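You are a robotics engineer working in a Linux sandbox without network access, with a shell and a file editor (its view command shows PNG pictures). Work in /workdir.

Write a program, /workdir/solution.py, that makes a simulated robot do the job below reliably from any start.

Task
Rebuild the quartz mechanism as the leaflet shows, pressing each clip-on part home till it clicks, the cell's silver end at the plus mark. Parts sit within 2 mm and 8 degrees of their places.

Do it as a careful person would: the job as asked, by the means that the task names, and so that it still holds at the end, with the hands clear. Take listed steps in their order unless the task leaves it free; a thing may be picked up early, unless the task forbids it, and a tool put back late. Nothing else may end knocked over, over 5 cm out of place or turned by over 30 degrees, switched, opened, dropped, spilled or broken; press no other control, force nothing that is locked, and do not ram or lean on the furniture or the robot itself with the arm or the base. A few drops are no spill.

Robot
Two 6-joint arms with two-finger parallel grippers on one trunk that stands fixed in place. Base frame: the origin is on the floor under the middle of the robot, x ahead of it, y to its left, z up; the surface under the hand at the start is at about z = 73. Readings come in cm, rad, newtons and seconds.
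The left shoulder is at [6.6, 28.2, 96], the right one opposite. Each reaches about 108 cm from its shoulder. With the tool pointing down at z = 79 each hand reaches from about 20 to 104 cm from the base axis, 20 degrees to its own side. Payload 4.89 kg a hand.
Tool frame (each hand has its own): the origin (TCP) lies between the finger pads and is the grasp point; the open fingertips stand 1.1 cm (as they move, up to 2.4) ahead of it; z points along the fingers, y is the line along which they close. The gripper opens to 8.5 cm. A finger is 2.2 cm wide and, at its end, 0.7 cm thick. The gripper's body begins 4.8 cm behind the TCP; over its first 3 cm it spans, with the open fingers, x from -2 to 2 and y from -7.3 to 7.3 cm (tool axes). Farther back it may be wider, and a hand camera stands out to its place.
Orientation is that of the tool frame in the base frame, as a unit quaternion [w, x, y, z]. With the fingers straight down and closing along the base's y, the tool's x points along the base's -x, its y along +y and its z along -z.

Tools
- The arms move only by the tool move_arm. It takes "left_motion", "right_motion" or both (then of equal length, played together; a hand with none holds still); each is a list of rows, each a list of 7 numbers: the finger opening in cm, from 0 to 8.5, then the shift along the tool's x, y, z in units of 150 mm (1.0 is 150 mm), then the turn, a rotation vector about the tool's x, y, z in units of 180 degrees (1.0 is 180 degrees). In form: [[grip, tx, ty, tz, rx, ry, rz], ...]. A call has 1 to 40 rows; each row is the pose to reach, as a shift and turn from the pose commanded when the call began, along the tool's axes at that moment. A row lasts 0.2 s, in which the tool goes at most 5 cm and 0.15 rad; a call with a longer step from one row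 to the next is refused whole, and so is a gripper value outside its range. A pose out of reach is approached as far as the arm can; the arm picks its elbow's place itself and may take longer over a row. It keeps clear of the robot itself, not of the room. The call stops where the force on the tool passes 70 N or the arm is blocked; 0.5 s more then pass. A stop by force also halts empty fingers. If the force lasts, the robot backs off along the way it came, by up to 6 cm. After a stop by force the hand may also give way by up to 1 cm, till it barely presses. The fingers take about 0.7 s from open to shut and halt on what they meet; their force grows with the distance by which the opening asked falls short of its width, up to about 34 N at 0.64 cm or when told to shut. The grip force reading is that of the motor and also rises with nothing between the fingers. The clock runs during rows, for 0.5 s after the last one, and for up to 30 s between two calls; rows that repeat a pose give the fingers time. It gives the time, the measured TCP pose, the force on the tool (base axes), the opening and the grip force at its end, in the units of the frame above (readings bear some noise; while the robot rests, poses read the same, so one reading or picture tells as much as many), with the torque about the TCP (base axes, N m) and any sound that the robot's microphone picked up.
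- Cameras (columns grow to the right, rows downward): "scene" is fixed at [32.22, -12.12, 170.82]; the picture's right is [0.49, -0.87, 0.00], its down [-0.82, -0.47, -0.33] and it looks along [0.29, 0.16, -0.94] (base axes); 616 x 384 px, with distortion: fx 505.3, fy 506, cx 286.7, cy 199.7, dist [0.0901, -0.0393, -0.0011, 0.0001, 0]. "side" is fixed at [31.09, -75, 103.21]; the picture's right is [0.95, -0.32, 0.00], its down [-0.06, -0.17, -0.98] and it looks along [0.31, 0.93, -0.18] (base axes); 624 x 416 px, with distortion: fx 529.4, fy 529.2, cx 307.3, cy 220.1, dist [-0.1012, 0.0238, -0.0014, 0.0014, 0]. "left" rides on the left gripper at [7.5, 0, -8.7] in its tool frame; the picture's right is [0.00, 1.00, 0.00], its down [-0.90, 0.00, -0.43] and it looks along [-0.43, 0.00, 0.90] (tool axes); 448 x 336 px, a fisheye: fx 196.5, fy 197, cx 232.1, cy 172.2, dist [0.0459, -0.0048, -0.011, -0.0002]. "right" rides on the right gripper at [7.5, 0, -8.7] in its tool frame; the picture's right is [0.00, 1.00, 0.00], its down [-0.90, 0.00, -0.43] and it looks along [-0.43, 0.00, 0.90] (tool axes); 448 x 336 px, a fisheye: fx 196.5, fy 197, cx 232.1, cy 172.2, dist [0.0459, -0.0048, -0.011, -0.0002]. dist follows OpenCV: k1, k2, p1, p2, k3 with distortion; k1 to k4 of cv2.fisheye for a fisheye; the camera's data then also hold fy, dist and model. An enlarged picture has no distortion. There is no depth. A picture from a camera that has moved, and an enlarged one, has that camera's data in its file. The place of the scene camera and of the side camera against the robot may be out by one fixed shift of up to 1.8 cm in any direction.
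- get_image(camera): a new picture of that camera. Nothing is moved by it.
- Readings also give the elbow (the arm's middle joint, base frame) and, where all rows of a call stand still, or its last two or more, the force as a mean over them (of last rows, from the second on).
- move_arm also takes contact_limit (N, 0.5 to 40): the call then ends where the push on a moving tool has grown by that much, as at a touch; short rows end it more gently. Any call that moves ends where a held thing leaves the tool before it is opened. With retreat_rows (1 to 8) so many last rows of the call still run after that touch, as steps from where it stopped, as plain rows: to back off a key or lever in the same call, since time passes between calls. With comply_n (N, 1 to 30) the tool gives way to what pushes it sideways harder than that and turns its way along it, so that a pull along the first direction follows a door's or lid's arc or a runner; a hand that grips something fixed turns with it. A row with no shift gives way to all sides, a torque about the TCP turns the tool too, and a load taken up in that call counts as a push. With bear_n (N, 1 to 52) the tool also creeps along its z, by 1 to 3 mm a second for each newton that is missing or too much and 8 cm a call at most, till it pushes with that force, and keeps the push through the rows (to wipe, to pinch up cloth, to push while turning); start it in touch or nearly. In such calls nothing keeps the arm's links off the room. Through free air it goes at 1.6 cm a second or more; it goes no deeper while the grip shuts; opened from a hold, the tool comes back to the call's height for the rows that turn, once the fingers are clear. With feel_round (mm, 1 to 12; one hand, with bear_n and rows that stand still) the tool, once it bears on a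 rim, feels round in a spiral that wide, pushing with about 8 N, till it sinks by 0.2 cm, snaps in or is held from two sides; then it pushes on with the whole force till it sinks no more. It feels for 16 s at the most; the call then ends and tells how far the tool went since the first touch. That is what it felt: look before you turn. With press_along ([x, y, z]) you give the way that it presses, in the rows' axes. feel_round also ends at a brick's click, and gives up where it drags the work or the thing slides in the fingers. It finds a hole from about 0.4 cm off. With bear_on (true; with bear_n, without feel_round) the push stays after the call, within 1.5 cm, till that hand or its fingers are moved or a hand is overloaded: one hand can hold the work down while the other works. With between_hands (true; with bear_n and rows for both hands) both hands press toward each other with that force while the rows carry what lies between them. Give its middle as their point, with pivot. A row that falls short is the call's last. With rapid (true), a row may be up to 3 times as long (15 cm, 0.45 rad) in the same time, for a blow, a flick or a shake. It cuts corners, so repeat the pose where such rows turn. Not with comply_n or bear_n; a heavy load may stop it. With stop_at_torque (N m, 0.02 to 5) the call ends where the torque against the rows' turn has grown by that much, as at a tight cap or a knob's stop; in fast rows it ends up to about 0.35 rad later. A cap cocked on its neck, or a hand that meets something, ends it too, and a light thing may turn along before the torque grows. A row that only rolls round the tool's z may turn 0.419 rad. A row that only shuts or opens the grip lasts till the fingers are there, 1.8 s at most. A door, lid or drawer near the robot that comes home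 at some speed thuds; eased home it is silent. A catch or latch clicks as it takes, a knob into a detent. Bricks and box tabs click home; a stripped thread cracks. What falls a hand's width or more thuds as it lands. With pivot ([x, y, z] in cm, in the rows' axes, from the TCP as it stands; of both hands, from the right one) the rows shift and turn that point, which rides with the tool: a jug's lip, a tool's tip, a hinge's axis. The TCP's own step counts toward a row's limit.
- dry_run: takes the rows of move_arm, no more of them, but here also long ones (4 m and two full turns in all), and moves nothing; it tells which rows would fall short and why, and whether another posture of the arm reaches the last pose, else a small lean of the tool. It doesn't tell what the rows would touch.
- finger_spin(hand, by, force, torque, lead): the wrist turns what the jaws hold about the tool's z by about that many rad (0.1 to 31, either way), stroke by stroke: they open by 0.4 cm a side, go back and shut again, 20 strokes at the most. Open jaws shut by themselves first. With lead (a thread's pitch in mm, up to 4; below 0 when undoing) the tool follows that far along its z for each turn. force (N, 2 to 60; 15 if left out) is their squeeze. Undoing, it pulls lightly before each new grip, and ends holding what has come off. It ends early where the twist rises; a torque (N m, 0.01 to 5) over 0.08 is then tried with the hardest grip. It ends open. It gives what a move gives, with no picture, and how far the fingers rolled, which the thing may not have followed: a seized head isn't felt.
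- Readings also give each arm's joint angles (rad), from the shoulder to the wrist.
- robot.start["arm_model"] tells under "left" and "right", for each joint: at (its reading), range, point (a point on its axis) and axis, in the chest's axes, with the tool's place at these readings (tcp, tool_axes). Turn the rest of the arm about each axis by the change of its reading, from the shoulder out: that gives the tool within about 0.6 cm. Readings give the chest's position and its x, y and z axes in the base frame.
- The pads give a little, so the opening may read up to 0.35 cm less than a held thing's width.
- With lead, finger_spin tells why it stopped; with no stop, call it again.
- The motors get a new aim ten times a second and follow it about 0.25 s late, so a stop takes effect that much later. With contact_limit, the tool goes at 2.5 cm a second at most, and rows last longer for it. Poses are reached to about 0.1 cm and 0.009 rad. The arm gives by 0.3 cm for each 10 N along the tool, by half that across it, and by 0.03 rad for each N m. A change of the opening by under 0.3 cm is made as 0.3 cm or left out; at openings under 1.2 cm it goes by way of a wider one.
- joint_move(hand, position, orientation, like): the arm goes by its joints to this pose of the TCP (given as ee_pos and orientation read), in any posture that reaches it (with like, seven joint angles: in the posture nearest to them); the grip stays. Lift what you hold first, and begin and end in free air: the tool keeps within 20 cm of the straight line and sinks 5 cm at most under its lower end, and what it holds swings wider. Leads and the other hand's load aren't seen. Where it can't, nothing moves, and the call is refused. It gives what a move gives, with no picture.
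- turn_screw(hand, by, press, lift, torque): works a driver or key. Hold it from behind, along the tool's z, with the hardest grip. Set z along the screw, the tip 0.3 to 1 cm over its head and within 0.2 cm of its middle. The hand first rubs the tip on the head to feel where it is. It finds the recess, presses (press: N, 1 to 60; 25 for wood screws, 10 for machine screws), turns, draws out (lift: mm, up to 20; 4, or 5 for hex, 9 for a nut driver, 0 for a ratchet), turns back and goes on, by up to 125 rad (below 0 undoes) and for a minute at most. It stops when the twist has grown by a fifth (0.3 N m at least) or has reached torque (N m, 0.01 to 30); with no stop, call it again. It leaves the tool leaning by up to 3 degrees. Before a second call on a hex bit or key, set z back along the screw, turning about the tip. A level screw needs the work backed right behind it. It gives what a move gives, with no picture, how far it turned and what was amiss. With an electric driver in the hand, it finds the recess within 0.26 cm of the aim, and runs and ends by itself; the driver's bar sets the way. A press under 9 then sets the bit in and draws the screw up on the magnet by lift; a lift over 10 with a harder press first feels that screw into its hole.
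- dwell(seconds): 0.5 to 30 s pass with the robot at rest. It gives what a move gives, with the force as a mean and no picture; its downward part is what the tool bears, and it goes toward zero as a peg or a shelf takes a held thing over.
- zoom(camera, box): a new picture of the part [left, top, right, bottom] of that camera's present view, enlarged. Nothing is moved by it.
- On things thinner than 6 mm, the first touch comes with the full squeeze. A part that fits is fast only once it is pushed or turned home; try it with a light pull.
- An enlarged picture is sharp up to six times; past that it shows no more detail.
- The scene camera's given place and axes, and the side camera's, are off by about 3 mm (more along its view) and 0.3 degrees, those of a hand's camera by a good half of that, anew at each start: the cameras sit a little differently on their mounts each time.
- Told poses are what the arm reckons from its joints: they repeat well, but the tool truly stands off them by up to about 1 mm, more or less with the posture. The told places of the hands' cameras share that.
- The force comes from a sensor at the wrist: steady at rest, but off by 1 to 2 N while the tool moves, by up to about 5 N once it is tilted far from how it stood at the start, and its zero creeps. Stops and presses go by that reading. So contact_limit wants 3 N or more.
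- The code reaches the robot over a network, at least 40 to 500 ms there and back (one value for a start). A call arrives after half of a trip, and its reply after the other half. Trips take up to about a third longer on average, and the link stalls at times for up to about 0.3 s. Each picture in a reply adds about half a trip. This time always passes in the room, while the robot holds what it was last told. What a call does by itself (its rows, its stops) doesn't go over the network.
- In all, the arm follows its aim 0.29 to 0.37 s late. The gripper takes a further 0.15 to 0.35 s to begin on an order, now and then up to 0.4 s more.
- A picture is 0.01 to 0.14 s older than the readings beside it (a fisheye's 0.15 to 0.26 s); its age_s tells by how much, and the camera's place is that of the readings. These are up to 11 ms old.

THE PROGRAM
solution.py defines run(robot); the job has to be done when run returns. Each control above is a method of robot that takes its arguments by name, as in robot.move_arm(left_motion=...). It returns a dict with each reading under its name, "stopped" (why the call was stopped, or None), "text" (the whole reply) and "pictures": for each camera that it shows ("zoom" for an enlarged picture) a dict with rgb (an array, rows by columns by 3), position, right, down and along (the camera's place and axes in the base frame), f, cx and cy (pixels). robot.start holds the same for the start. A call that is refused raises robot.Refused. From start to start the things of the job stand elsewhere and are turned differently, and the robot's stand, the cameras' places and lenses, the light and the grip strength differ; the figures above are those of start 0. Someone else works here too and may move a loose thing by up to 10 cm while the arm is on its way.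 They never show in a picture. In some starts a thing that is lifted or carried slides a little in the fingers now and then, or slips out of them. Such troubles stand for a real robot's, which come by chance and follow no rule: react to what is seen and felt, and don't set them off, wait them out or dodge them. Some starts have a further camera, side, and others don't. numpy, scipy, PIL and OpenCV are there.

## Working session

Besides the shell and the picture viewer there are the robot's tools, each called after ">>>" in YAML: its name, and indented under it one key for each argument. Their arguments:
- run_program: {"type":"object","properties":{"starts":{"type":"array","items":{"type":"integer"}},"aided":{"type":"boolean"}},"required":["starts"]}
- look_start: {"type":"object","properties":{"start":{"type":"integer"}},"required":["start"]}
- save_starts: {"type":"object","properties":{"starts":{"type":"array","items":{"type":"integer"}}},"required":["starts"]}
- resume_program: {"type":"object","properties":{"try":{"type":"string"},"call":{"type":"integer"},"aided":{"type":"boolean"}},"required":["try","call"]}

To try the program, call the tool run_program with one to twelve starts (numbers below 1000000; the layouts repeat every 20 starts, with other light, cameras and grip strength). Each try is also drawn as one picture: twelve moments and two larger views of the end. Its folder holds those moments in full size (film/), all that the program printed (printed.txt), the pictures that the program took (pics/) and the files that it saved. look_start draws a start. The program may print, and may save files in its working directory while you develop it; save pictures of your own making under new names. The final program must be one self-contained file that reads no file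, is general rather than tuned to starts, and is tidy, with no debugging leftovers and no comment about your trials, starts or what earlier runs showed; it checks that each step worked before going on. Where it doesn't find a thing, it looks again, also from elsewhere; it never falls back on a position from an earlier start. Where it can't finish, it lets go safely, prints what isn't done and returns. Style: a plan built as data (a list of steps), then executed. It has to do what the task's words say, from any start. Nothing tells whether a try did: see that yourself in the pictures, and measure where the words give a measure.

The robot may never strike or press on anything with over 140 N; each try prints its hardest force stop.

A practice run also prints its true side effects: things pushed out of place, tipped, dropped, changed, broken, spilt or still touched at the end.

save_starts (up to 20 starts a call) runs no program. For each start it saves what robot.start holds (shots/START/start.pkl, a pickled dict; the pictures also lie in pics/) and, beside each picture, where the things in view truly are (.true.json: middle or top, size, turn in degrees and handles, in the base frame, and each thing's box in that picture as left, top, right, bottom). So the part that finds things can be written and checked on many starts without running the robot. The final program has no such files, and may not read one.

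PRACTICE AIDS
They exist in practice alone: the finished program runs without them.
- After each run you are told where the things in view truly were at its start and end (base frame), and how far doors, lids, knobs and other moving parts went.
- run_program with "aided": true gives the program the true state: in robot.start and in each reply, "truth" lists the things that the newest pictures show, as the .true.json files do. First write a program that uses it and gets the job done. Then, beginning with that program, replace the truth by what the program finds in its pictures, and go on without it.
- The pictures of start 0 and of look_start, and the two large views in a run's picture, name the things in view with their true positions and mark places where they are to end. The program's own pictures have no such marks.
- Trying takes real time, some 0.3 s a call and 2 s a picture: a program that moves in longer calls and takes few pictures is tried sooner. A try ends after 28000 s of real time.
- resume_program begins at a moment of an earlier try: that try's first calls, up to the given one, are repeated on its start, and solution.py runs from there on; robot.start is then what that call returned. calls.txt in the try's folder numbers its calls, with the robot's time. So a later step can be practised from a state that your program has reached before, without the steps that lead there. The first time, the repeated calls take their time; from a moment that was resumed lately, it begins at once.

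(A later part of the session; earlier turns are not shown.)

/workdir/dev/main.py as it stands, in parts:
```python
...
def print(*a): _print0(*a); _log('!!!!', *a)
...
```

View /workdir/runs/063_start119/film.png

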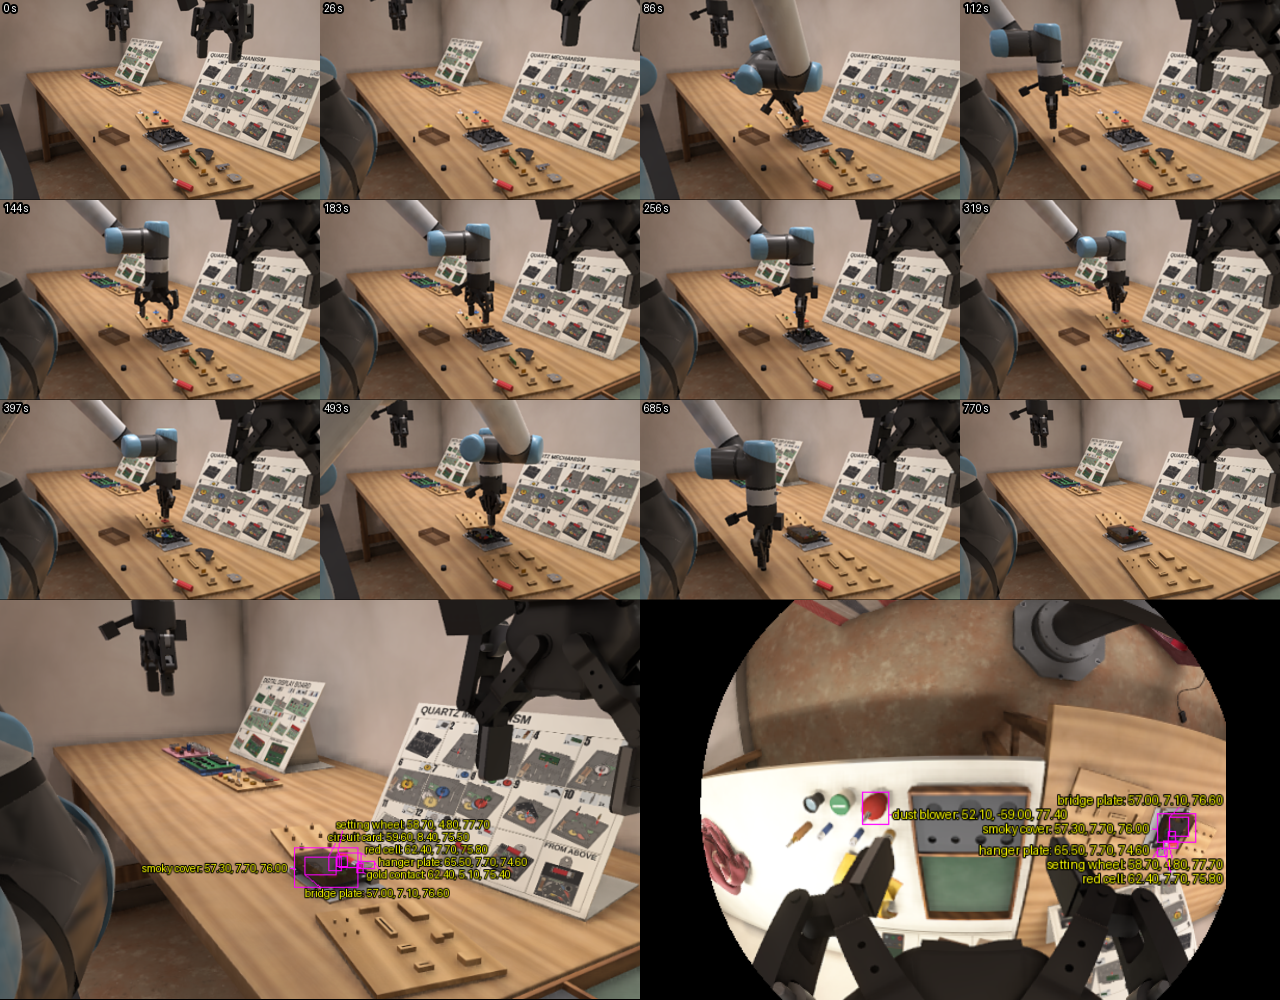

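```bash
cd /workdir; cat vp.py; ls runs/063_start119/film; ls runs/063_start119/pics | grep png | wc -l; grep -n zoom runs/063_start119/calls.txt | awk '{print $1,$2,$3,$4,$5}' | tr '\n' ';' | cut -c1-4000
```

```text
"""vp.py RUN_startN call...: the zoom pictures of these calls -> v/a.png"""
import sys,pickle,glob
from PIL import Image
d='/workdir/runs/'+sys.argv[1]
ns=[v['n'] for v in pickle.load(open(d+'/views.pkl','rb'))]
fs=sorted(glob.glob(d+'/pics/*_zoom.png'),key=lambda f:int(f.split('/')[-1].split('_')[0]))
want=[int(a) for a in sys.argv[2:]]
W=Image.new('RGB',(480*min(len(want),3),480*((len(want)+2)//3)))
for k,n in enumerate(want): W.paste(Image.open(fs[ns.index(n)]).convert('RGB').resize((480,480),Image.BICUBIC),(480*(k%3),480*(k//3)))
W.save('/workdir/v/a.png')
00_0s.png
01_26s.png
02_86s.png
03_112s.png
04_144s.png
05_183s.png
06_256s.png
07_319s.png
08_397s.png
09_493s.png
10_685s.png
11_770s.png
119
2:2 2.4 s zoom ;4:4 5.3 s zoom ;6:6 8.1 s zoom ;7:7 8.4 s zoom ;8:8 8.7 s zoom ;9:9 8.9 s zoom ;11:11 12.3 s zoom ;12:12 12.5 s zoom ;13:13 12.8 s zoom ;14:14 13.1 s zoom ;17:17 18.1 s zoom ;18:18 18.3 s zoom ;19:19 18.6 s zoom ;20:20 18.9 s zoom ;22:22 22.0 s zoom ;23:23 22.3 s zoom ;24:24 22.6 s zoom ;25:25 22.9 s zoom ;28:28 55.9 s zoom ;31:31 63.1 s zoom ;33:33 66.5 s zoom ;41:41 80.8 s zoom ;43:43 84.5 s zoom ;44:44 85.0 s zoom ;53:53 99.2 s zoom ;56:56 106.5 s zoom ;58:58 110.0 s zoom ;66:66 125.1 s zoom ;68:68 128.5 s zoom ;69:69 128.9 s zoom ;78:78 143.9 s zoom ;80:80 147.5 s zoom ;82:82 150.7 s zoom ;89:89 164.2 s zoom ;91:91 168.5 s zoom ;92:92 168.9 s zoom ;101:101 183.6 s zoom ;103:103 187.3 s zoom ;105:105 191.9 s zoom ;113:113 206.2 s zoom ;115:115 209.9 s zoom ;116:116 210.2 s zoom ;125:125 225.0 s zoom ;127:127 229.4 s zoom ;129:129 232.8 s zoom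 ;137:137 248.2 s zoom ;139:139 252.9 s zoom ;140:140 253.8 s zoom ;148:148 267.6 s zoom ;150:150 271.3 s zoom ;152:152 274.7 s zoom ;160:160 289.1 s zoom ;162:162 293.9 s zoom ;163:163 294.9 s zoom ;170:170 307.1 s zoom ;172:172 310.9 s zoom ;174:174 314.2 s zoom ;181:181 327.1 s zoom ;183:183 332.0 s zoom ;184:184 333.0 s zoom ;191:191 344.8 s zoom ;193:193 348.5 s zoom ;195:195 352.0 s zoom ;203:203 366.7 s zoom ;205:205 370.8 s zoom ;206:206 371.7 s zoom ;213:213 384.4 s zoom ;215:215 388.5 s zoom ;217:217 391.7 s zoom ;225:225 405.9 s zoom ;227:227 410.6 s zoom ;228:228 411.4 s zoom ;235:235 423.3 s zoom ;237:237 426.8 s zoom ;239:239 430.1 s zoom ;247:247 443.9 s zoom ;249:249 447.8 s zoom ;250:250 448.4 s zoom ;261:261 465.3 s zoom ;264:264 472.2 s zoom ;266:266 475.5 s zoom ;274:274 490.1 s zoom ;276:276 493.5 s zoom ;277:277 493.8 s zoom ;287:287 509.9 s zoom ;289:289 513.5 s zoom ;291:291 517.0 s zoom ;298:298 530.0 s zoom ;300:300 533.0 s zoom ;301:301 533.3 s zoom ;312:312 550.8 s zoom ;315:315 558.0 s zoom ;317:317 562.0 s zoom ;326:326 580.9 s zoom ;328:328 585.4 s zoom ;329:329 585.8 s zoom ;343:343 607.3 s zoom ;346:346 614.7 s zoom ;348:348 618.1 s zoom ;356:356 633.5 s zoom ;358:358 636.9 s zoom ;359:359 637.1 s zoom ;378:378 669.2 s zoom ;381:381 677.0 s zoom ;383:383 680.4 s zoom ;393:393 699.4 s zoom ;395:395 702.9 s zoom ;396:396 703.3 s zoom ;407:407 720.6 s zoom ;409:409 724.2 s zoom ;411:411 728.0 s zoom ;420:420 745.7 s zoom ;422:422 749.9 s zoom ;423:423 750.5 s zoom ;433:433 766.1 s zoom ;
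```

```bash
cd /workdir && python3 - <<'E'
import glob,re
from PIL import Image, ImageDraw
d='runs/063_start119'
calls=[int(l.split()[0]) for l in open(d+'/calls.txt') if ' zoom' in l]
fs=sorted(glob.glob(d+'/pics/*_zoom.png'),key=lambda f:int(f.split('/')[-1].split('_')[0]))
print(len(calls),len(fs))
want=[78,101,249,261,276,328]
W=Image.new('RGB',(480*3,480*2))
for k,n in enumerate(want):
    im=Image.open(fs[calls.index(n)]).convert('RGB').resize((480,480),Image.BICUBIC); ImageDraw.Draw(im).text((4,4),str(n),fill='yellow')
    W.paste(im,(480*(k%3),480*(k//3)))
W.save('v/a.png')
E
```

```text
115 115
```

View /workdir/v/a.png

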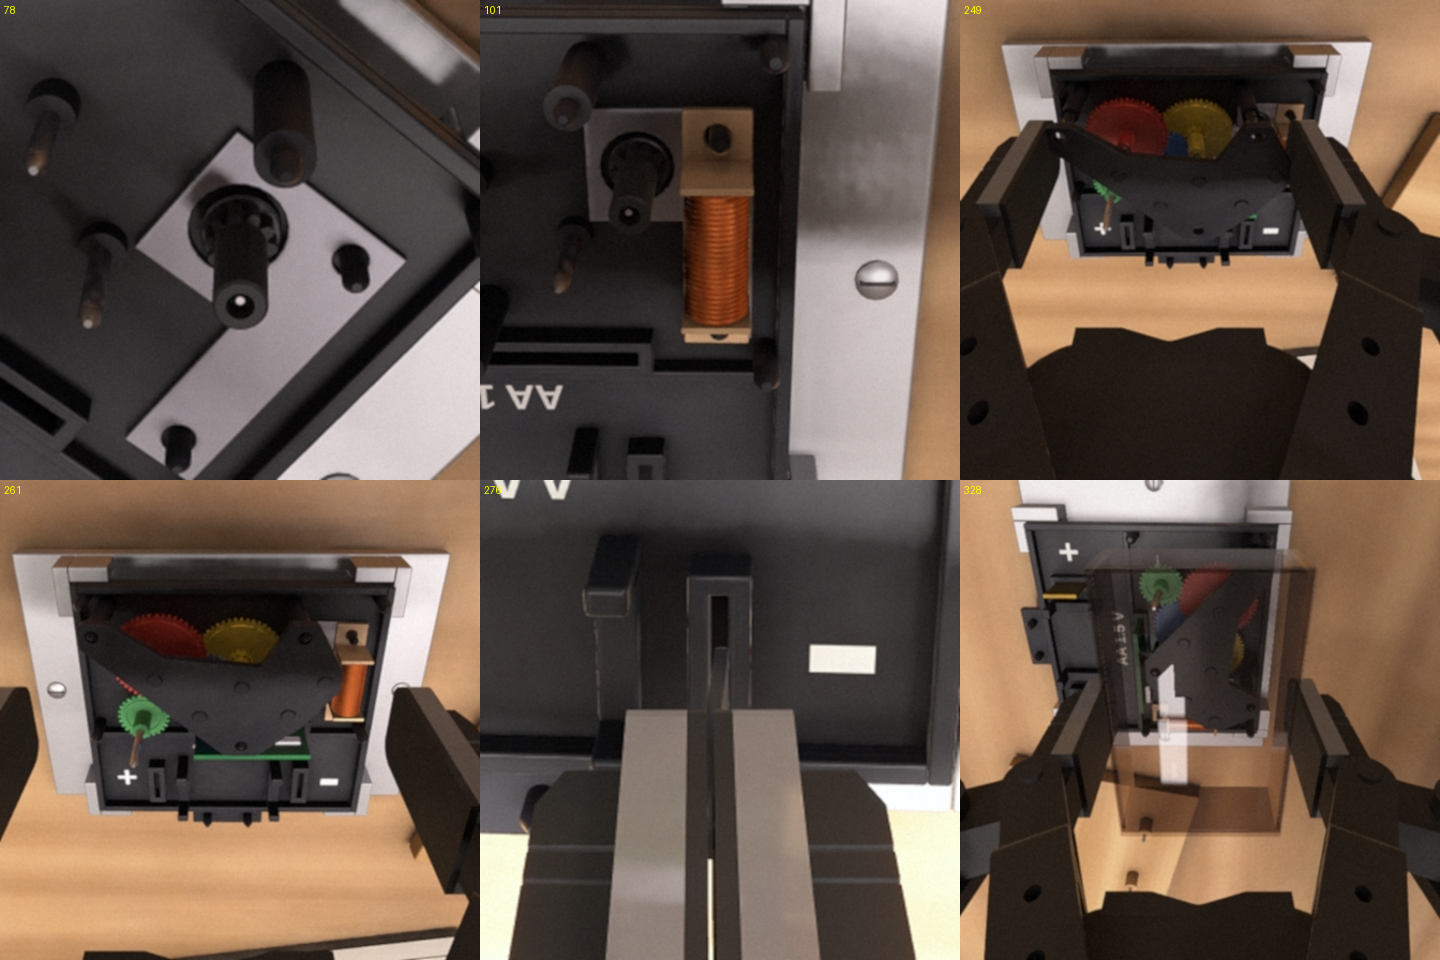

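```bash
cd /workdir; cmp solution.py final_063.py && echo same
```

```text
same
```

>>> run_program:
  starts: [125,126,127,128,129,130,131,132,133,134,155,139]

```text
start 125: the program ran to its end; ended at 774 s after 473 calls; force stops 0; side effects: none; picture: runs/064_start125/film.png
truly, at the start (base frame, cm): stator plate middle [77.6, -17.0, 75.0], turned -93.0 degrees; copper coil middle [71.7, -6.5, 75.5], turned -93.0 degrees; rotor middle [78.2, 23.6, 73.9], turned 102.0 degrees; white gear middle [67.1, -1.0, 73.8], turned -62.0 degrees; yellow gear middle [72.3, 34.1, 74.7], turned 178.0 degrees; blue gear middle [68.9, 38.7, 75.5], turned -76.0 degrees; red gear middle [71.6, 28.0, 75.4], turned -76.0 degrees; green gear middle [64.8, 32.0, 75.4], turned -76.0 degrees; circuit card middle [71.2, -11.7, 74.9], turned -93.0 degrees; bridge plate middle [77.5, -9.2, 75.0], turned -93.0 degrees; gold contact middle [71.1, -17.4, 74.9], turned -93.0 degrees; silver contact middle [70.9, -21.6, 74.9], turned -93.0 degrees; smoky cover middle [58.6, 12.7, 74.1], turned 137.0 degrees; setting wheel middle [59.0, 3.8, 73.6], turned 108.0 degrees; hanger plate middle [77.0, -22.0, 75.0], turned -93.0 degrees; red cell middle [64.0, -14.7, 74.7], turned 11.0 degrees
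truly, at the end (base frame, cm): stator plate middle [72.6, 10.9, 74.6], turned -90.0 degrees; copper coil middle [72.6, 11.6, 75.2], turned -90.0 degrees; rotor middle [71.6, 10.4, 75.4], turned 156.0 degrees; white gear middle [72.8, 9.4, 75.6], turned -104.0 degrees; yellow gear middle [71.8, 8.0, 75.7], turned -152.0 degrees; blue gear middle [72.8, 6.7, 75.8], turned -58.0 degrees; red gear middle [71.5, 5.4, 75.9], turned -45.0 degrees; green gear middle [73.7, 4.8, 75.9], turned -146.0 degrees; circuit card middle [74.6, 8.4, 75.5], turned -90.0 degrees; bridge plate middle [72.0, 7.1, 76.6], turned -90.0 degrees; gold contact middle [77.4, 5.1, 75.4], turned -90.0 degrees; silver contact middle [77.4, 10.4, 75.4], turned -90.0 degrees; smoky cover middle [72.3, 7.7, 76.0], turned -90.0 degrees; setting wheel middle [73.7, 4.8, 77.7], turned 127.0 degrees; hanger plate middle [80.5, 7.7, 74.6], turned -90.0 degrees; red cell middle [77.4, 7.7, 75.8], turned -90.0 degrees
The mechanism is rebuilt.

start 126: the program ran to its end; ended at 724 s after 457 calls; force stops 0; side effects: none; picture: runs/064_start126/film.png
truly, at the start (base frame, cm): stator plate middle [65.2, -17.7, 75.0], turned -87.0 degrees; copper coil middle [58.2, -8.0, 75.5], turned -87.0 degrees; rotor middle [73.6, 0.9, 73.9], turned 68.0 degrees; white gear middle [59.3, 40.5, 73.8], turned 121.0 degrees; yellow gear middle [70.5, 18.5, 73.7], turned -74.0 degrees; blue gear middle [71.2, 38.0, 75.5], turned -91.0 degrees; red gear middle [71.1, 27.0, 75.4], turned -91.0 degrees; green gear middle [65.6, 32.6, 75.4], turned -91.0 degrees; circuit card middle [58.3, -13.2, 74.9], turned -87.0 degrees; bridge plate middle [64.3, -10.0, 75.0], turned -87.0 degrees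; gold contact middle [58.8, -18.8, 74.9], turned -87.0 degrees; silver contact middle [59.1, -23.0, 74.9], turned -87.0 degrees; smoky cover middle [52.0, 20.7, 74.1], turned 157.0 degrees; setting wheel middle [75.0, -17.0, 73.6], turned -88.0 degrees; hanger plate middle [65.2, -22.8, 75.0], turned -87.0 degrees; red cell middle [46.6, -5.8, 73.7], turned 124.0 degrees
truly, at the end (base frame, cm): stator plate middle [62.5, 10.9, 74.6], turned -90.0 degrees; copper coil middle [62.5, 11.7, 75.2], turned -90.0 degrees; rotor middle [61.5, 10.5, 75.4], turned 92.0 degrees; white gear middle [62.7, 9.5, 75.6], turned 74.0 degrees; yellow gear middle [61.7, 8.0, 75.7], turned -172.0 degrees; blue gear middle [62.8, 6.8, 75.8], turned -73.0 degrees; red gear middle [61.5, 5.5, 75.9], turned -61.0 degrees; green gear middle [63.6, 4.9, 75.9], turned -160.0 degrees; circuit card middle [64.5, 8.5, 75.5], turned -90.0 degrees; bridge plate middle [62.0, 7.2, 76.6], turned -90.0 degrees; gold contact middle [67.4, 5.1, 75.4], turned -90.0 degrees; silver contact middle [67.4, 10.4, 75.4], turned -90.0 degrees; smoky cover middle [62.2, 7.8, 76.0], turned -90.0 degrees; setting wheel middle [63.7, 4.9, 77.7], turned -99.0 degrees; hanger plate middle [70.4, 7.8, 74.6], turned -89.0 degrees; red cell middle [67.4, 7.8, 75.8], turned -90.0 degrees
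take (yellow gear): the fingers missed the yellow gear
The mechanism is rebuilt.

start 127: the program ran to its end; ended at 984 s after 510 calls; force stops 0; side effects: none; picture: runs/064_start127/film.png
truly, at the start (base frame, cm): stator plate middle [73.3, -19.3, 75.0], turned -102.0 degrees; copper coil middle [69.2, -8.0, 75.5], turned -102.0 degrees; rotor middle [65.9, 0.1, 73.9], turned -76.0 degrees; white gear middle [72.7, 34.1, 73.8], turned 29.0 degrees; yellow gear middle [83.3, 13.5, 73.7], turned 100.0 degrees; blue gear middle [72.4, 28.8, 75.5], turned -90.0 degrees; red gear middle [72.4, 17.8, 75.4], turned -90.0 degrees; green gear middle [66.8, 23.3, 75.4], turned -90.0 degrees; circuit card middle [67.8, -13.1, 74.9], turned -102.0 degrees; bridge plate middle [74.5, -11.6, 75.0], turned -102.0 degrees; gold contact middle [66.9, -18.6, 74.9], turned -102.0 degrees; silver contact middle [65.9, -22.8, 74.9], turned -102.0 degrees; smoky cover middle [60.4, 7.1, 74.1], turned 17.0 degrees; setting wheel middle [55.0, -27.7, 73.6], turned -27.0 degrees; hanger plate middle [71.9, -24.2, 75.0], turned -102.0 degrees; red cell middle [70.3, -30.4, 73.7], turned -46.0 degrees
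truly, at the end (base frame, cm): stator plate middle [72.5, 5.9, 74.6], turned -90.0 degrees; copper coil middle [72.5, 6.6, 75.2], turned -90.0 degrees; rotor middle [71.5, 5.4, 75.4], turned -67.0 degrees; white gear middle [72.7, 4.4, 75.6], turned 107.0 degrees; yellow gear middle [71.7, 3.0, 75.7], turned 149.0 degrees; blue gear middle [72.8, 1.8, 75.8], turned -60.0 degrees; red gear middle [71.5, 0.4, 75.9], turned -43.0 degrees; green gear middle [73.7, -0.2, 75.9], turned -12.0 degrees; circuit card middle [74.5, 3.4, 75.5], turned -90.0 degrees; bridge plate middle [72.0, 2.1, 76.6], turned -90.0 degrees; gold contact middle [77.4, 0.1, 75.4], turned -90.0 degrees; silver contact middle [77.4, 5.4, 75.4], turned -90.0 degrees; smoky cover middle [72.2, 2.7, 76.0], turned -90.0 degrees; setting wheel middle [73.7, -0.2, 77.7], turned -27.0 degrees; hanger plate middle [80.4, 2.7, 74.6], turned -90.0 degrees; red cell middle [77.4, 2.7, 75.8], turned -90.0 degrees
examine (white gear): stopped in row 6 (left hand): the held thing left the tool; the commanded pose is now the measured one
examine (white gear): stopped in row 9 (left hand): the held thing left the tool; the commanded pose is now the measured one
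examine (green gear): stopped in row 7 (left hand): the held thing left the tool; the commanded pose is now the measured one
The mechanism is rebuilt.

start 128: the program ran to its end; ended at 705 s after 446 calls; force stops 0; side effects: none; picture: runs/064_start128/film.png
truly, at the start (base frame, cm): stator plate middle [67.3, -17.0, 75.0], turned -85.0 degrees; copper coil middle [59.9, -7.5, 75.5], turned -85.0 degrees; rotor middle [54.4, 1.4, 73.9], turned 51.0 degrees; white gear middle [50.9, 33.9, 73.8], turned 176.0 degrees; yellow gear middle [43.5, 4.3, 73.7], turned -105.0 degrees; blue gear middle [68.3, 30.9, 75.5], turned -102.0 degrees; red gear middle [66.0, 20.1, 75.4], turned -102.0 degrees; green gear middle [61.7, 26.7, 75.4], turned -102.0 degrees; circuit card middle [60.2, -12.7, 74.9], turned -85.0 degrees; bridge plate middle [66.1, -9.4, 75.0], turned -85.0 degrees; gold contact middle [61.0, -18.3, 74.9], turned -85.0 degrees; silver contact middle [61.4, -22.6, 74.9], turned -85.0 degrees; smoky cover middle [45.3, -21.5, 74.1], turned 66.0 degrees; setting wheel middle [74.7, -3.9, 73.6], turned 23.0 degrees; hanger plate middle [67.4, -22.1, 75.0], turned -85.0 degrees; red cell middle [55.0, -16.9, 74.7], turned 76.0 degrees
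truly, at the end (base frame, cm): stator plate middle [62.5, 10.9, 74.6], turned -90.0 degrees; copper coil middle [62.5, 11.6, 75.2], turned -90.0 degrees; rotor middle [61.5, 10.4, 75.4], turned 105.0 degrees; white gear middle [62.7, 9.4, 75.6], turned 134.0 degrees; yellow gear middle [61.7, 8.0, 75.7], turned -32.0 degrees; blue gear middle [62.8, 6.7, 75.8], turned -74.0 degrees; red gear middle [61.5, 5.4, 75.9], turned -61.0 degrees; green gear middle [63.7, 4.8, 75.9], turned -177.0 degrees; circuit card middle [64.5, 8.4, 75.5], turned -90.0 degrees; bridge plate middle [62.0, 7.1, 76.6], turned -90.0 degrees; gold contact middle [67.4, 5.1, 75.4], turned -90.0 degrees; silver contact middle [67.4, 10.4, 75.4], turned -90.0 degrees; smoky cover middle [62.2, 7.7, 76.0], turned -90.0 degrees; setting wheel middle [63.7, 4.8, 77.7], turned 3.0 degrees; hanger plate middle [70.4, 7.7, 74.6], turned -90.0 degrees; red cell middle [67.4, 7.7, 75.8], turned -90.0 degrees
The mechanism is rebuilt.

start 129: the program ran to its end; ended at 687 s after 415 calls; force stops 0; side effects: none; picture: runs/064_start129/film.png
truly, at the start (base frame, cm): stator plate middle [56.8, -10.9, 75.0], turned -88.0 degrees; copper coil middle [50.0, -1.0, 75.5], turned -88.0 degrees; rotor middle [63.7, 17.3, 73.9], turned -75.0 degrees; white gear middle [39.3, 4.4, 73.8], turned 105.0 degrees; yellow gear middle [65.7, 23.5, 73.7], turned -74.0 degrees; blue gear middle [64.4, 37.3, 75.5], turned -103.0 degrees; red gear middle [61.8, 26.6, 75.4], turned -103.0 degrees; green gear middle [57.6, 33.2, 75.4], turned -103.0 degrees; circuit card middle [50.0, -6.2, 74.9], turned -88.0 degrees; bridge plate middle [56.0, -3.2, 75.0], turned -88.0 degrees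; gold contact middle [50.4, -11.8, 74.9], turned -88.0 degrees; silver contact middle [50.5, -16.1, 74.9], turned -88.0 degrees; smoky cover middle [39.6, 18.6, 74.1], turned 20.0 degrees; setting wheel middle [42.9, -1.6, 74.6], turned -52.0 degrees; hanger plate middle [56.6, -15.9, 75.0], turned -88.0 degrees; red cell middle [43.8, 9.0, 73.7], turned -173.0 degrees
truly, at the end (base frame, cm): stator plate middle [52.5, 15.9, 74.6], turned -90.0 degrees; copper coil middle [52.5, 16.6, 75.2], turned -90.0 degrees; rotor middle [51.5, 15.4, 75.4], turned -32.0 degrees; white gear middle [52.7, 14.4, 75.6], turned 92.0 degrees; yellow gear middle [51.7, 13.0, 75.7], turned -30.0 degrees; blue gear middle [52.8, 11.7, 75.8], turned -88.0 degrees; red gear middle [51.5, 10.4, 75.9], turned -76.0 degrees; green gear middle [53.7, 9.8, 75.9], turned 180.0 degrees; circuit card middle [54.5, 13.4, 75.5], turned -90.0 degrees; bridge plate middle [52.0, 12.1, 76.6], turned -90.0 degrees; gold contact middle [57.4, 10.1, 75.4], turned -90.0 degrees; silver contact middle [57.4, 15.4, 75.4], turned -90.0 degrees; smoky cover middle [52.2, 12.7, 76.0], turned -90.0 degrees; setting wheel middle [53.7, 9.8, 77.7], turned -13.0 degrees; hanger plate middle [60.4, 12.7, 74.6], turned -89.0 degrees; red cell middle [57.4, 12.7, 75.8], turned -90.0 degrees
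The mechanism is rebuilt.

start 130: the program ran to its end; ended at 801 s after 432 calls; force stops 0; side effects: none; picture: runs/064_start130/film.png
truly, at the start (base frame, cm): stator plate middle [76.6, -26.4, 75.0], turned -87.0 degrees; copper coil middle [69.7, -16.6, 75.5], turned -87.0 degrees; rotor middle [78.7, -9.0, 73.9], turned -161.0 degrees; white gear middle [68.9, -10.9, 73.8], turned -148.0 degrees; yellow gear middle [77.2, 13.7, 73.7], turned -130.0 degrees; blue gear middle [58.3, 25.1, 75.5], turned -61.0 degrees; red gear middle [63.6, 15.4, 75.4], turned -61.0 degrees; green gear middle [56.1, 17.5, 75.4], turned -61.0 degrees; circuit card middle [69.7, -21.8, 74.9], turned -87.0 degrees; bridge plate middle [75.7, -18.7, 75.0], turned -87.0 degrees; gold contact middle [70.2, -27.5, 74.9], turned -87.0 degrees; silver contact middle [70.4, -31.7, 74.9], turned -87.0 degrees; smoky cover middle [51.9, -19.0, 74.1], turned -84.0 degrees; setting wheel middle [59.9, -10.5, 73.6], turned -144.0 degrees; hanger plate middle [76.5, -31.5, 75.0], turned -87.0 degrees; red cell middle [55.2, -30.6, 73.7], turned 131.0 degrees
truly, at the end (base frame, cm): stator plate middle [67.6, 0.9, 74.6], turned -90.0 degrees; copper coil middle [67.6, 1.6, 75.2], turned -89.0 degrees; rotor middle [66.5, 0.5, 75.4], turned -118.0 degrees; white gear middle [67.7, -0.5, 75.6], turned 77.0 degrees; yellow gear middle [66.7, -2.0, 75.7], turned -76.0 degrees; blue gear middle [67.8, -3.2, 75.8], turned -23.0 degrees; red gear middle [66.5, -4.5, 75.9], turned -22.0 degrees; green gear middle [68.7, -5.1, 75.9], turned -120.0 degrees; circuit card middle [69.5, -1.5, 75.5], turned -90.0 degrees; bridge plate middle [67.0, -2.8, 76.6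], turned -90.0 degrees; gold contact middle [72.4, -4.9, 75.4], turned -90.0 degrees; silver contact middle [72.4, 0.4, 75.4], turned -90.0 degrees; smoky cover middle [67.2, -2.2, 76.0], turned -90.0 degrees; setting wheel middle [68.7, -5.1, 77.7], turned -164.0 degrees; hanger plate middle [75.4, -2.2, 74.6], turned -90.0 degrees; red cell middle [72.4, -2.2, 75.8], turned -90.0 degrees
The mechanism is rebuilt.

start 131: the program ran to its end; ended at 850 s after 431 calls; force stops 0; side effects: none; picture: runs/064_start131/film.png
truly, at the start (base frame, cm): stator plate middle [58.4, -20.4, 75.0], turned -84.0 degrees; copper coil middle [50.8, -11.0, 75.5], turned -84.0 degrees; rotor middle [51.1, 37.9, 73.9], turned 31.0 degrees; white gear middle [62.4, 7.4, 73.8], turned 96.0 degrees; yellow gear middle [38.1, 11.7, 73.7], turned 144.0 degrees; blue gear middle [44.1, 32.0, 75.5], turned -65.0 degrees; red gear middle [48.7, 22.0, 75.4], turned -65.0 degrees; green gear middle [41.3, 24.7, 75.4], turned -65.0 degrees; circuit card middle [51.2, -16.2, 74.9], turned -84.0 degrees; bridge plate middle [57.0, -12.8, 75.0], turned -84.0 degrees; gold contact middle [52.1, -21.8, 74.9], turned -84.0 degrees; silver contact middle [52.5, -26.1, 74.9], turned -84.0 degrees; smoky cover middle [64.2, 29.8, 74.1], turned -106.0 degrees; setting wheel middle [42.9, -0.9, 73.6], turned 70.0 degrees; hanger plate middle [58.6, -25.5, 75.0], turned -84.0 degrees; red cell middle [34.8, -19.0, 73.7], turned -19.0 degrees
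truly, at the end (base frame, cm): stator plate middle [52.6, 5.9, 74.6], turned -90.0 degrees; copper coil middle [52.6, 6.6, 75.2], turned -90.0 degrees; white gear middle [52.7, 4.4, 75.6], turned 79.0 degrees; yellow gear middle [51.7, 3.0, 75.7], turned -154.0 degrees; blue gear middle [52.8, 1.7, 75.8], turned -30.0 degrees; red gear middle [51.5, 0.4, 75.9], turned -30.0 degrees; green gear middle [53.7, -0.2, 75.9], turned -129.0 degrees; circuit card middle [54.5, 3.4, 75.5], turned -90.0 degrees; bridge plate middle [52.0, 2.1, 76.6], turned -90.0 degrees; gold contact middle [57.4, 0.1, 75.4], turned -90.0 degrees; silver contact middle [57.4, 5.4, 75.4], turned -90.0 degrees; smoky cover middle [52.2, 2.7, 76.0], turned -90.0 degrees; setting wheel middle [53.7, -0.2, 77.7], turned 39.0 degrees; hanger plate middle [60.4, 2.7, 74.6], turned -90.0 degrees; red cell middle [57.4, 2.7, 75.8], turned -90.0 degrees; tool case middle [61.0, -47.0, 74.6], turned -90.0 degrees
The mechanism is rebuilt.

start 132: the program ran to its end; ended at 859 s after 431 calls; force stops 0; side effects: none; picture: runs/064_start132/film.png
truly, at the start (base frame, cm): stator plate middle [68.0, -21.5, 75.0], turned -83.0 degrees; copper coil middle [60.4, -12.2, 75.5], turned -83.0 degrees; rotor middle [59.9, 38.3, 73.9], turned 68.0 degrees; white gear middle [46.0, 13.7, 73.8], turned 24.0 degrees; yellow gear middle [55.3, 35.5, 73.7], turned -117.0 degrees; blue gear middle [62.0, 24.9, 75.5], turned -97.0 degrees; red gear middle [60.8, 14.0, 75.4], turned -97.0 degrees; green gear middle [55.8, 20.1, 75.4], turned -97.0 degrees; circuit card middle [60.8, -17.4, 74.9], turned -83.0 degrees; bridge plate middle [66.6, -13.9, 75.0], turned -83.0 degrees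; gold contact middle [61.7, -23.0, 74.9], turned -83.0 degrees; silver contact middle [62.2, -27.2, 74.9], turned -83.0 degrees; smoky cover middle [45.1, -14.2, 74.1], turned 64.0 degrees; setting wheel middle [79.8, -21.2, 73.6], turned 111.0 degrees; hanger plate middle [68.2, -26.6, 75.0], turned -83.0 degrees; red cell middle [53.8, -11.2, 74.7], turned -119.0 degrees
truly, at the end (base frame, cm): stator plate middle [62.5, 6.0, 74.6], turned -91.0 degrees; copper coil middle [62.5, 6.7, 75.2], turned -91.0 degrees; white gear middle [62.7, 4.5, 75.6], turned -60.0 degrees; yellow gear middle [61.7, 3.1, 75.7], turned -88.0 degrees; blue gear middle [62.7, 1.8, 75.8], turned -58.0 degrees; red gear middle [61.4, 0.5, 75.9], turned -57.0 degrees; green gear middle [63.6, -0.1, 75.9], turned -146.0 degrees; circuit card middle [64.5, 3.5, 75.5], turned -90.0 degrees; bridge plate middle [62.0, 2.2, 76.6], turned -90.0 degrees; gold contact middle [67.4, 0.2, 75.4], turned -90.0 degrees; silver contact middle [67.4, 5.5, 75.4], turned -90.0 degrees; smoky cover middle [62.2, 2.8, 76.0], turned -90.0 degrees; setting wheel middle [63.7, -0.1, 77.7], turned 102.0 degrees; hanger plate middle [70.4, 2.8, 74.6], turned -90.0 degrees; red cell middle [67.4, 2.8, 75.8], turned -90.0 degrees; dust blower middle [57.1, -64.0, 77.4], turned -90.0 degrees
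The mechanism is rebuilt.

start 133: the program ran to its end; ended at 731 s after 433 calls; force stops 0; side effects: none; picture: runs/064_start133/film.png
truly, at the start (base frame, cm): stator plate middle [73.4, -17.2, 75.0], turned -97.0 degrees; copper coil middle [68.2, -6.4, 75.5], turned -97.0 degrees; rotor middle [64.7, 17.7, 73.9], turned -140.0 degrees; white gear middle [57.4, 40.2, 73.8], turned 138.0 degrees; yellow gear middle [51.8, 16.9, 73.7], turned -142.0 degrees; blue gear middle [74.6, 35.8, 75.5], turned -105.0 degrees; red gear middle [71.7, 25.2, 75.4], turned -105.0 degrees; green gear middle [67.7, 31.9, 75.4], turned -105.0 degrees; circuit card middle [67.4, -11.5, 74.9], turned -97.0 degrees; bridge plate middle [73.8, -9.5, 75.0], turned -97.0 degrees; gold contact middle [66.9, -17.1, 74.9], turned -97.0 degrees; silver contact middle [66.4, -21.3, 74.9], turned -97.0 degrees; smoky cover middle [49.9, -18.8, 74.1], turned -62.0 degrees; setting wheel middle [56.8, 12.6, 73.6], turned 17.0 degrees; hanger plate middle [72.4, -22.2, 75.0], turned -97.0 degrees; red cell middle [67.1, -0.7, 73.7], turned -177.0 degrees
truly, at the end (base frame, cm): stator plate middle [67.6, 11.0, 74.6], turned -90.0 degrees; copper coil middle [67.6, 11.7, 75.2], turned -90.0 degrees; rotor middle [66.5, 10.5, 75.4], turned -76.0 degrees; white gear middle [67.7, 9.5, 75.6], turned 84.0 degrees; yellow gear middle [66.7, 8.0, 75.7], turned -85.0 degrees; blue gear middle [67.7, 6.8, 75.8], turned -79.0 degrees; red gear middle [66.5, 5.4, 75.9], turned -76.0 degrees; green gear middle [68.7, 4.9, 75.9], turned -178.0 degrees; circuit card middle [69.5, 8.5, 75.5], turned -90.0 degrees; bridge plate middle [67.0, 7.2, 76.6], turned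 -90.0 degrees; gold contact middle [72.4, 5.1, 75.4], turned -90.0 degrees; silver contact middle [72.4, 10.4, 75.4], turned -90.0 degrees; smoky cover middle [67.2, 7.8, 76.0], turned -90.0 degrees; setting wheel middle [68.7, 4.9, 77.7], turned 37.0 degrees; hanger plate middle [75.4, 7.8, 74.6], turned -90.0 degrees; red cell middle [72.4, 7.8, 75.8], turned -90.0 degrees
The mechanism is rebuilt.

start 134: the program ran to its end; ended at 1531 s after 678 calls; force stops 0; side effects: none; picture: runs/064_start134/film.png
truly, at the start (base frame, cm): stator plate middle [61.3, -13.2, 75.0], turned -91.0 degrees; copper coil middle [55.1, -2.9, 75.5], turned -91.0 degrees; rotor middle [66.3, 34.2, 73.9], turned 71.0 degrees; white gear middle [45.8, 35.8, 73.8], turned 18.0 degrees; yellow gear middle [69.7, 24.2, 73.7], turned 25.0 degrees; blue gear middle [58.7, 39.5, 75.5], turned -95.0 degrees; red gear middle [57.7, 28.6, 75.4], turned -95.0 degrees; green gear middle [52.7, 34.6, 75.4], turned -95.0 degrees; circuit card middle [54.8, -8.1, 74.9], turned -91.0 degrees; bridge plate middle [61.0, -5.5, 75.0], turned -91.0 degrees; gold contact middle [54.9, -13.8, 74.9], turned -91.0 degrees; silver contact middle [54.8, -18.0, 74.9], turned -91.0 degrees; smoky cover middle [41.4, 7.9, 74.1], turned 142.0 degrees; setting wheel middle [50.4, 7.2, 73.6], turned -151.0 degrees; hanger plate middle [60.9, -18.3, 75.0], turned -91.0 degrees; red cell middle [40.7, -7.3, 73.7], turned -11.0 degrees
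truly, at the end (base frame, cm): stator plate middle [57.6, 15.9, 74.6], turned -90.0 degrees; copper coil middle [57.6, 16.6, 75.2], turned -90.0 degrees; rotor middle [56.5, 15.4, 75.4], turned 109.0 degrees; white gear middle [57.7, 14.4, 75.6], turned -29.0 degrees; yellow gear middle [56.7, 13.0, 75.7], turned 63.0 degrees; blue gear middle [57.8, 11.7, 75.8], turned -77.0 degrees; red gear middle [56.5, 10.4, 75.9], turned 2.0 degrees; green gear middle [58.6, 9.8, 75.9], turned -180.0 degrees; circuit card middle [59.5, 13.4, 75.5], turned -90.0 degrees; bridge plate middle [57.0, 12.1, 76.6], turned -90.0 degrees; gold contact middle [62.4, 10.1, 75.4], turned -90.0 degrees; silver contact middle [62.4, 15.4, 75.4], turned -90.0 degrees; smoky cover middle [57.2, 12.7, 76.0], turned -90.0 degrees; setting wheel middle [58.7, 9.8, 77.7], turned -132.0 degrees; hanger plate middle [65.4, 12.7, 74.6], turned -90.0 degrees; red cell middle [62.4, 12.7, 75.8], turned -90.0 degrees
examine (red gear): stopped in row 8 (left hand): the held thing left the tool; the commanded pose is now the measured one
take (gold contact): stopped in row 3 (left hand): the held thing left the tool; the commanded pose is now the measured one
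take (gold contact): the gold contact was not lifted
take (gold contact): the gold contact was not lifted
take (gold contact): the gold contact was not lifted
take (gold contact): the gold contact was not lifted
The mechanism is rebuilt.

start 155: the program ran to its end; ended at 874 s after 469 calls; force stops 0; side effects: none; picture: runs/064_start155/film.png
truly, at the start (base frame, cm): stator plate middle [60.1, -20.8, 75.0], turned -88.0 degrees; copper coil middle [53.3, -10.9, 75.5], turned -88.0 degrees; rotor middle [41.8, -1.7, 73.9], turned 161.0 degrees; white gear middle [36.3, 4.7, 75.7], turned -86.0 degrees; yellow gear middle [37.2, 28.8, 73.7], turned 81.0 degrees; blue gear middle [58.5, 28.0, 75.5], turned -116.0 degrees; red gear middle [53.7, 18.1, 75.4], turned -116.0 degrees; green gear middle [51.1, 25.5, 75.4], turned -116.0 degrees; circuit card middle [53.3, -16.1, 74.9], turned -88.0 degrees; bridge plate middle [59.3, -13.1, 75.0], turned -88.0 degrees; gold contact middle [53.7, -21.7, 74.9], turned -88.0 degrees; silver contact middle [53.8, -26.0, 74.9], turned -88.0 degrees; smoky cover middle [39.6, 9.1, 74.1], turned 97.0 degrees; setting wheel middle [51.3, -32.0, 73.6], turned 78.0 degrees; hanger plate middle [59.9, -25.9, 75.0], turned -88.0 degrees; red cell middle [49.0, -23.8, 74.7], turned 59.0 degrees
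truly, at the end (base frame, cm): stator plate middle [52.6, 5.9, 74.6], turned -90.0 degrees; copper coil middle [52.6, 6.6, 75.2], turned -90.0 degrees; rotor middle [51.6, 5.4, 75.4], turned 165.0 degrees; white gear middle [52.7, 4.4, 75.6], turned -100.0 degrees; yellow gear middle [51.7, 3.0, 75.7], turned 125.0 degrees; blue gear middle [52.7, 1.7, 75.8], turned -85.0 degrees; red gear middle [51.5, 0.4, 75.9], turned -79.0 degrees; green gear middle [53.7, -0.2, 75.9], turned 176.0 degrees; circuit card middle [54.5, 3.4, 75.5], turned -90.0 degrees; bridge plate middle [52.0, 2.1, 76.6], turned -91.0 degrees; gold contact middle [57.4, 0.1, 75.4], turned -90.0 degrees; silver contact middle [57.4, 5.4, 75.4], turned -90.0 degrees; smoky cover middle [52.2, 2.7, 76.0], turned -90.0 degrees; setting wheel middle [53.7, -0.2, 77.7], turned 77.0 degrees; hanger plate middle [60.4, 2.7, 74.6], turned -90.0 degrees; red cell middle [57.4, 2.7, 75.8], turned -90.0 degrees
take (white gear): the white gear is caught on the cover
The mechanism is rebuilt.

start 139: the program ran to its end; ended at 886 s after 542 calls; force stops 0; side effects: none; picture: runs/064_start139/film.png
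truly, at the start (base frame, cm): stator plate middle [60.6, -17.2, 75.0], turned -101.0 degrees; copper coil middle [56.3, -6.0, 75.5], turned -101.0 degrees; rotor middle [37.6, 18.5, 73.9], turned 31.0 degrees; white gear middle [65.0, 37.7, 73.8], turned 148.0 degrees; yellow gear middle [47.0, 29.4, 73.7], turned -86.0 degrees; blue gear middle [68.3, 30.0, 75.5], turned -103.0 degrees; red gear middle [65.9, 19.3, 75.4], turned -103.0 degrees; green gear middle [61.7, 25.9, 75.4], turned -103.0 degrees; circuit card middle [55.0, -11.1, 74.9], turned -101.0 degrees; bridge plate middle [61.6, -9.5, 75.0], turned -101.0 degrees; gold contact middle [54.1, -16.6, 74.9], turned -101.0 degrees; silver contact middle [53.3, -20.8, 74.9], turned -101.0 degrees; smoky cover middle [44.2, 17.6, 74.1], turned 101.0 degrees; setting wheel middle [38.6, -2.7, 73.6], turned 2.0 degrees; hanger plate middle [59.2, -22.1, 75.0], turned -101.0 degrees; red cell middle [46.5, -18.3, 74.7], turned 109.0 degrees
truly, at the end (base frame, cm): stator plate middle [57.5, 10.9, 74.6], turned -90.0 degrees; copper coil middle [57.5, 11.6, 75.2], turned -89.0 degrees; rotor middle [56.5, 10.4, 75.4], turned 102.0 degrees; white gear middle [57.7, 9.4, 75.6], turned 99.0 degrees; yellow gear middle [56.8, 8.0, 75.7], turned -43.0 degrees; blue gear middle [57.8, 6.7, 75.8], turned -82.0 degrees; red gear middle [65.9, 19.3, 75.4], turned -103.0 degrees; green gear middle [11.8, 11.4, 5.1], turned 155.0 degrees; circuit card middle [59.5, 8.4, 75.5], turned -90.0 degrees; bridge plate middle [61.6, -9.5, 75.0], turned -101.0 degrees; gold contact middle [54.1, -16.6, 74.9], turned -101.0 degrees; silver contact middle [53.3, -20.8, 74.9], turned -101.0 degrees; smoky cover middle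 [44.2, 17.6, 74.1], turned 101.0 degrees; setting wheel middle [38.6, -2.7, 73.6], turned 2.0 degrees; hanger plate middle [59.2, -22.1, 75.0], turned -101.0 degrees; red cell middle [46.5, -18.3, 74.7], turned 109.0 degrees
take (blue gear): the blue gear is not in the fingers
examine (green gear): stopped in row 9 (left hand): the held thing left the tool; the commanded pose is now the measured one
take (green gear): stopped in row 8 (left hand): the held thing left the tool; the commanded pose is now the measured one
take (green gear): the green gear is not to be found
take (green gear): not found: green gear
take (green gear): not found: green gear
take (green gear): not found: green gear
take (green gear): not found: green gear
Not fitted: green gear, red gear, bridge plate, silver contact, gold contact, smoky cover, hanger plate, setting wheel, red cell
```

```bash
cd /workdir; head -3 runs/064_start139/calls.txt | cut -c1-300; grep -n "left the tool" runs/064_start139/calls.txt | cut -c1-200; awk '$1>=195 && $1<=290' runs/064_start139/calls.txt | cut -c1-220
```

```text
1 2.1 s move_arm
2 2.2 s zoom
3 5.6 s move_arm
195 330.8 s move_arm
196 332.1 s move_arm
197 333.5 s move_arm
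198 335.0 s move_arm
199 336.4 s move_arm
200 340.5 s move_arm
201 340.7 s zoom
202 345.1 s move_arm
203 345.2 s zoom
204 346.0 s zoom
205 347.7 s move_arm
206 349.9 s move_arm
207 350.8 s move_arm
208 352.5 s move_arm
209 354.1 s move_arm
210 356.8 s move_arm
211 357.0 s zoom
212 360.4 s move_arm
213 360.5 s zoom
214 363.6 s move_arm
215 363.7 s zoom
216 365.6 s move_arm
217 367.1 s move_arm
218 368.4 s move_arm
219 369.8 s move_arm
220 371.5 s move_arm
221 372.9 s move_arm
222 375.4 s move_arm
223 376.9 s move_arm
224 378.4 s move_arm
225 381.2 s move_arm
226 381.3 s zoom
227 384.4 s move_arm
228 384.6 s zoom
229 387.8 s move_arm
230 387.9 s zoom
231 391.1 s move_arm
232 391.2 s zoom
233 411.4 s move_arm
234 412.4 s move_arm
235 414.9 s move_arm
236 416.3 s move_arm
237 417.7 s move_arm
238 419.4 s move_arm
239 420.8 s move_arm
240 423.7 s move_arm
241 425.3 s move_arm
242 426.8 s move_arm
243 431.0 s move_arm
244 431.1 s zoom
245 434.2 s move_arm
246 434.3 s zoom
247 437.5 s move_arm
248 437.7 s zoom
249 440.9 s move_arm
250 441.0 s zoom
251 458.1 s move_arm
252 458.2 s zoom
253 461.4 s move_arm
254 461.6 s zoom
255 464.8 s move_arm
256 464.9 s zoom
257 480.5 s move_arm
258 483.8 s move_arm
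259 483.9 s zoom
260 487.0 s move_arm
261 487.1 s zoom
262 490.2 s move_arm
263 490.4 s zoom
264 506.2 s move_arm
265 509.7 s move_arm
266 509.8 s zoom
267 513.1 s move_arm
268 513.2 s zoom
269 516.4 s move_arm
270 516.6 s zoom
271 533.9 s move_arm
272 534.0 s zoom
273 537.2 s move_arm
274 537.3 s zoom
275 540.5 s move_arm
276 540.6 s zoom
277 553.7 s move_arm
278 555.9 s move_arm
279 559.2 s move_arm
280 559.4 s zoom
281 559.5 s zoom
282 559.7 s zoom
283 559.9 s zoom
284 562.7 s move_arm
285 562.8 s zoom
286 563.0 s zoom
287 563.2 s zoom
288 563.4 s zoom
289 566.2 s move_arm
290 569.1 s move_arm
```

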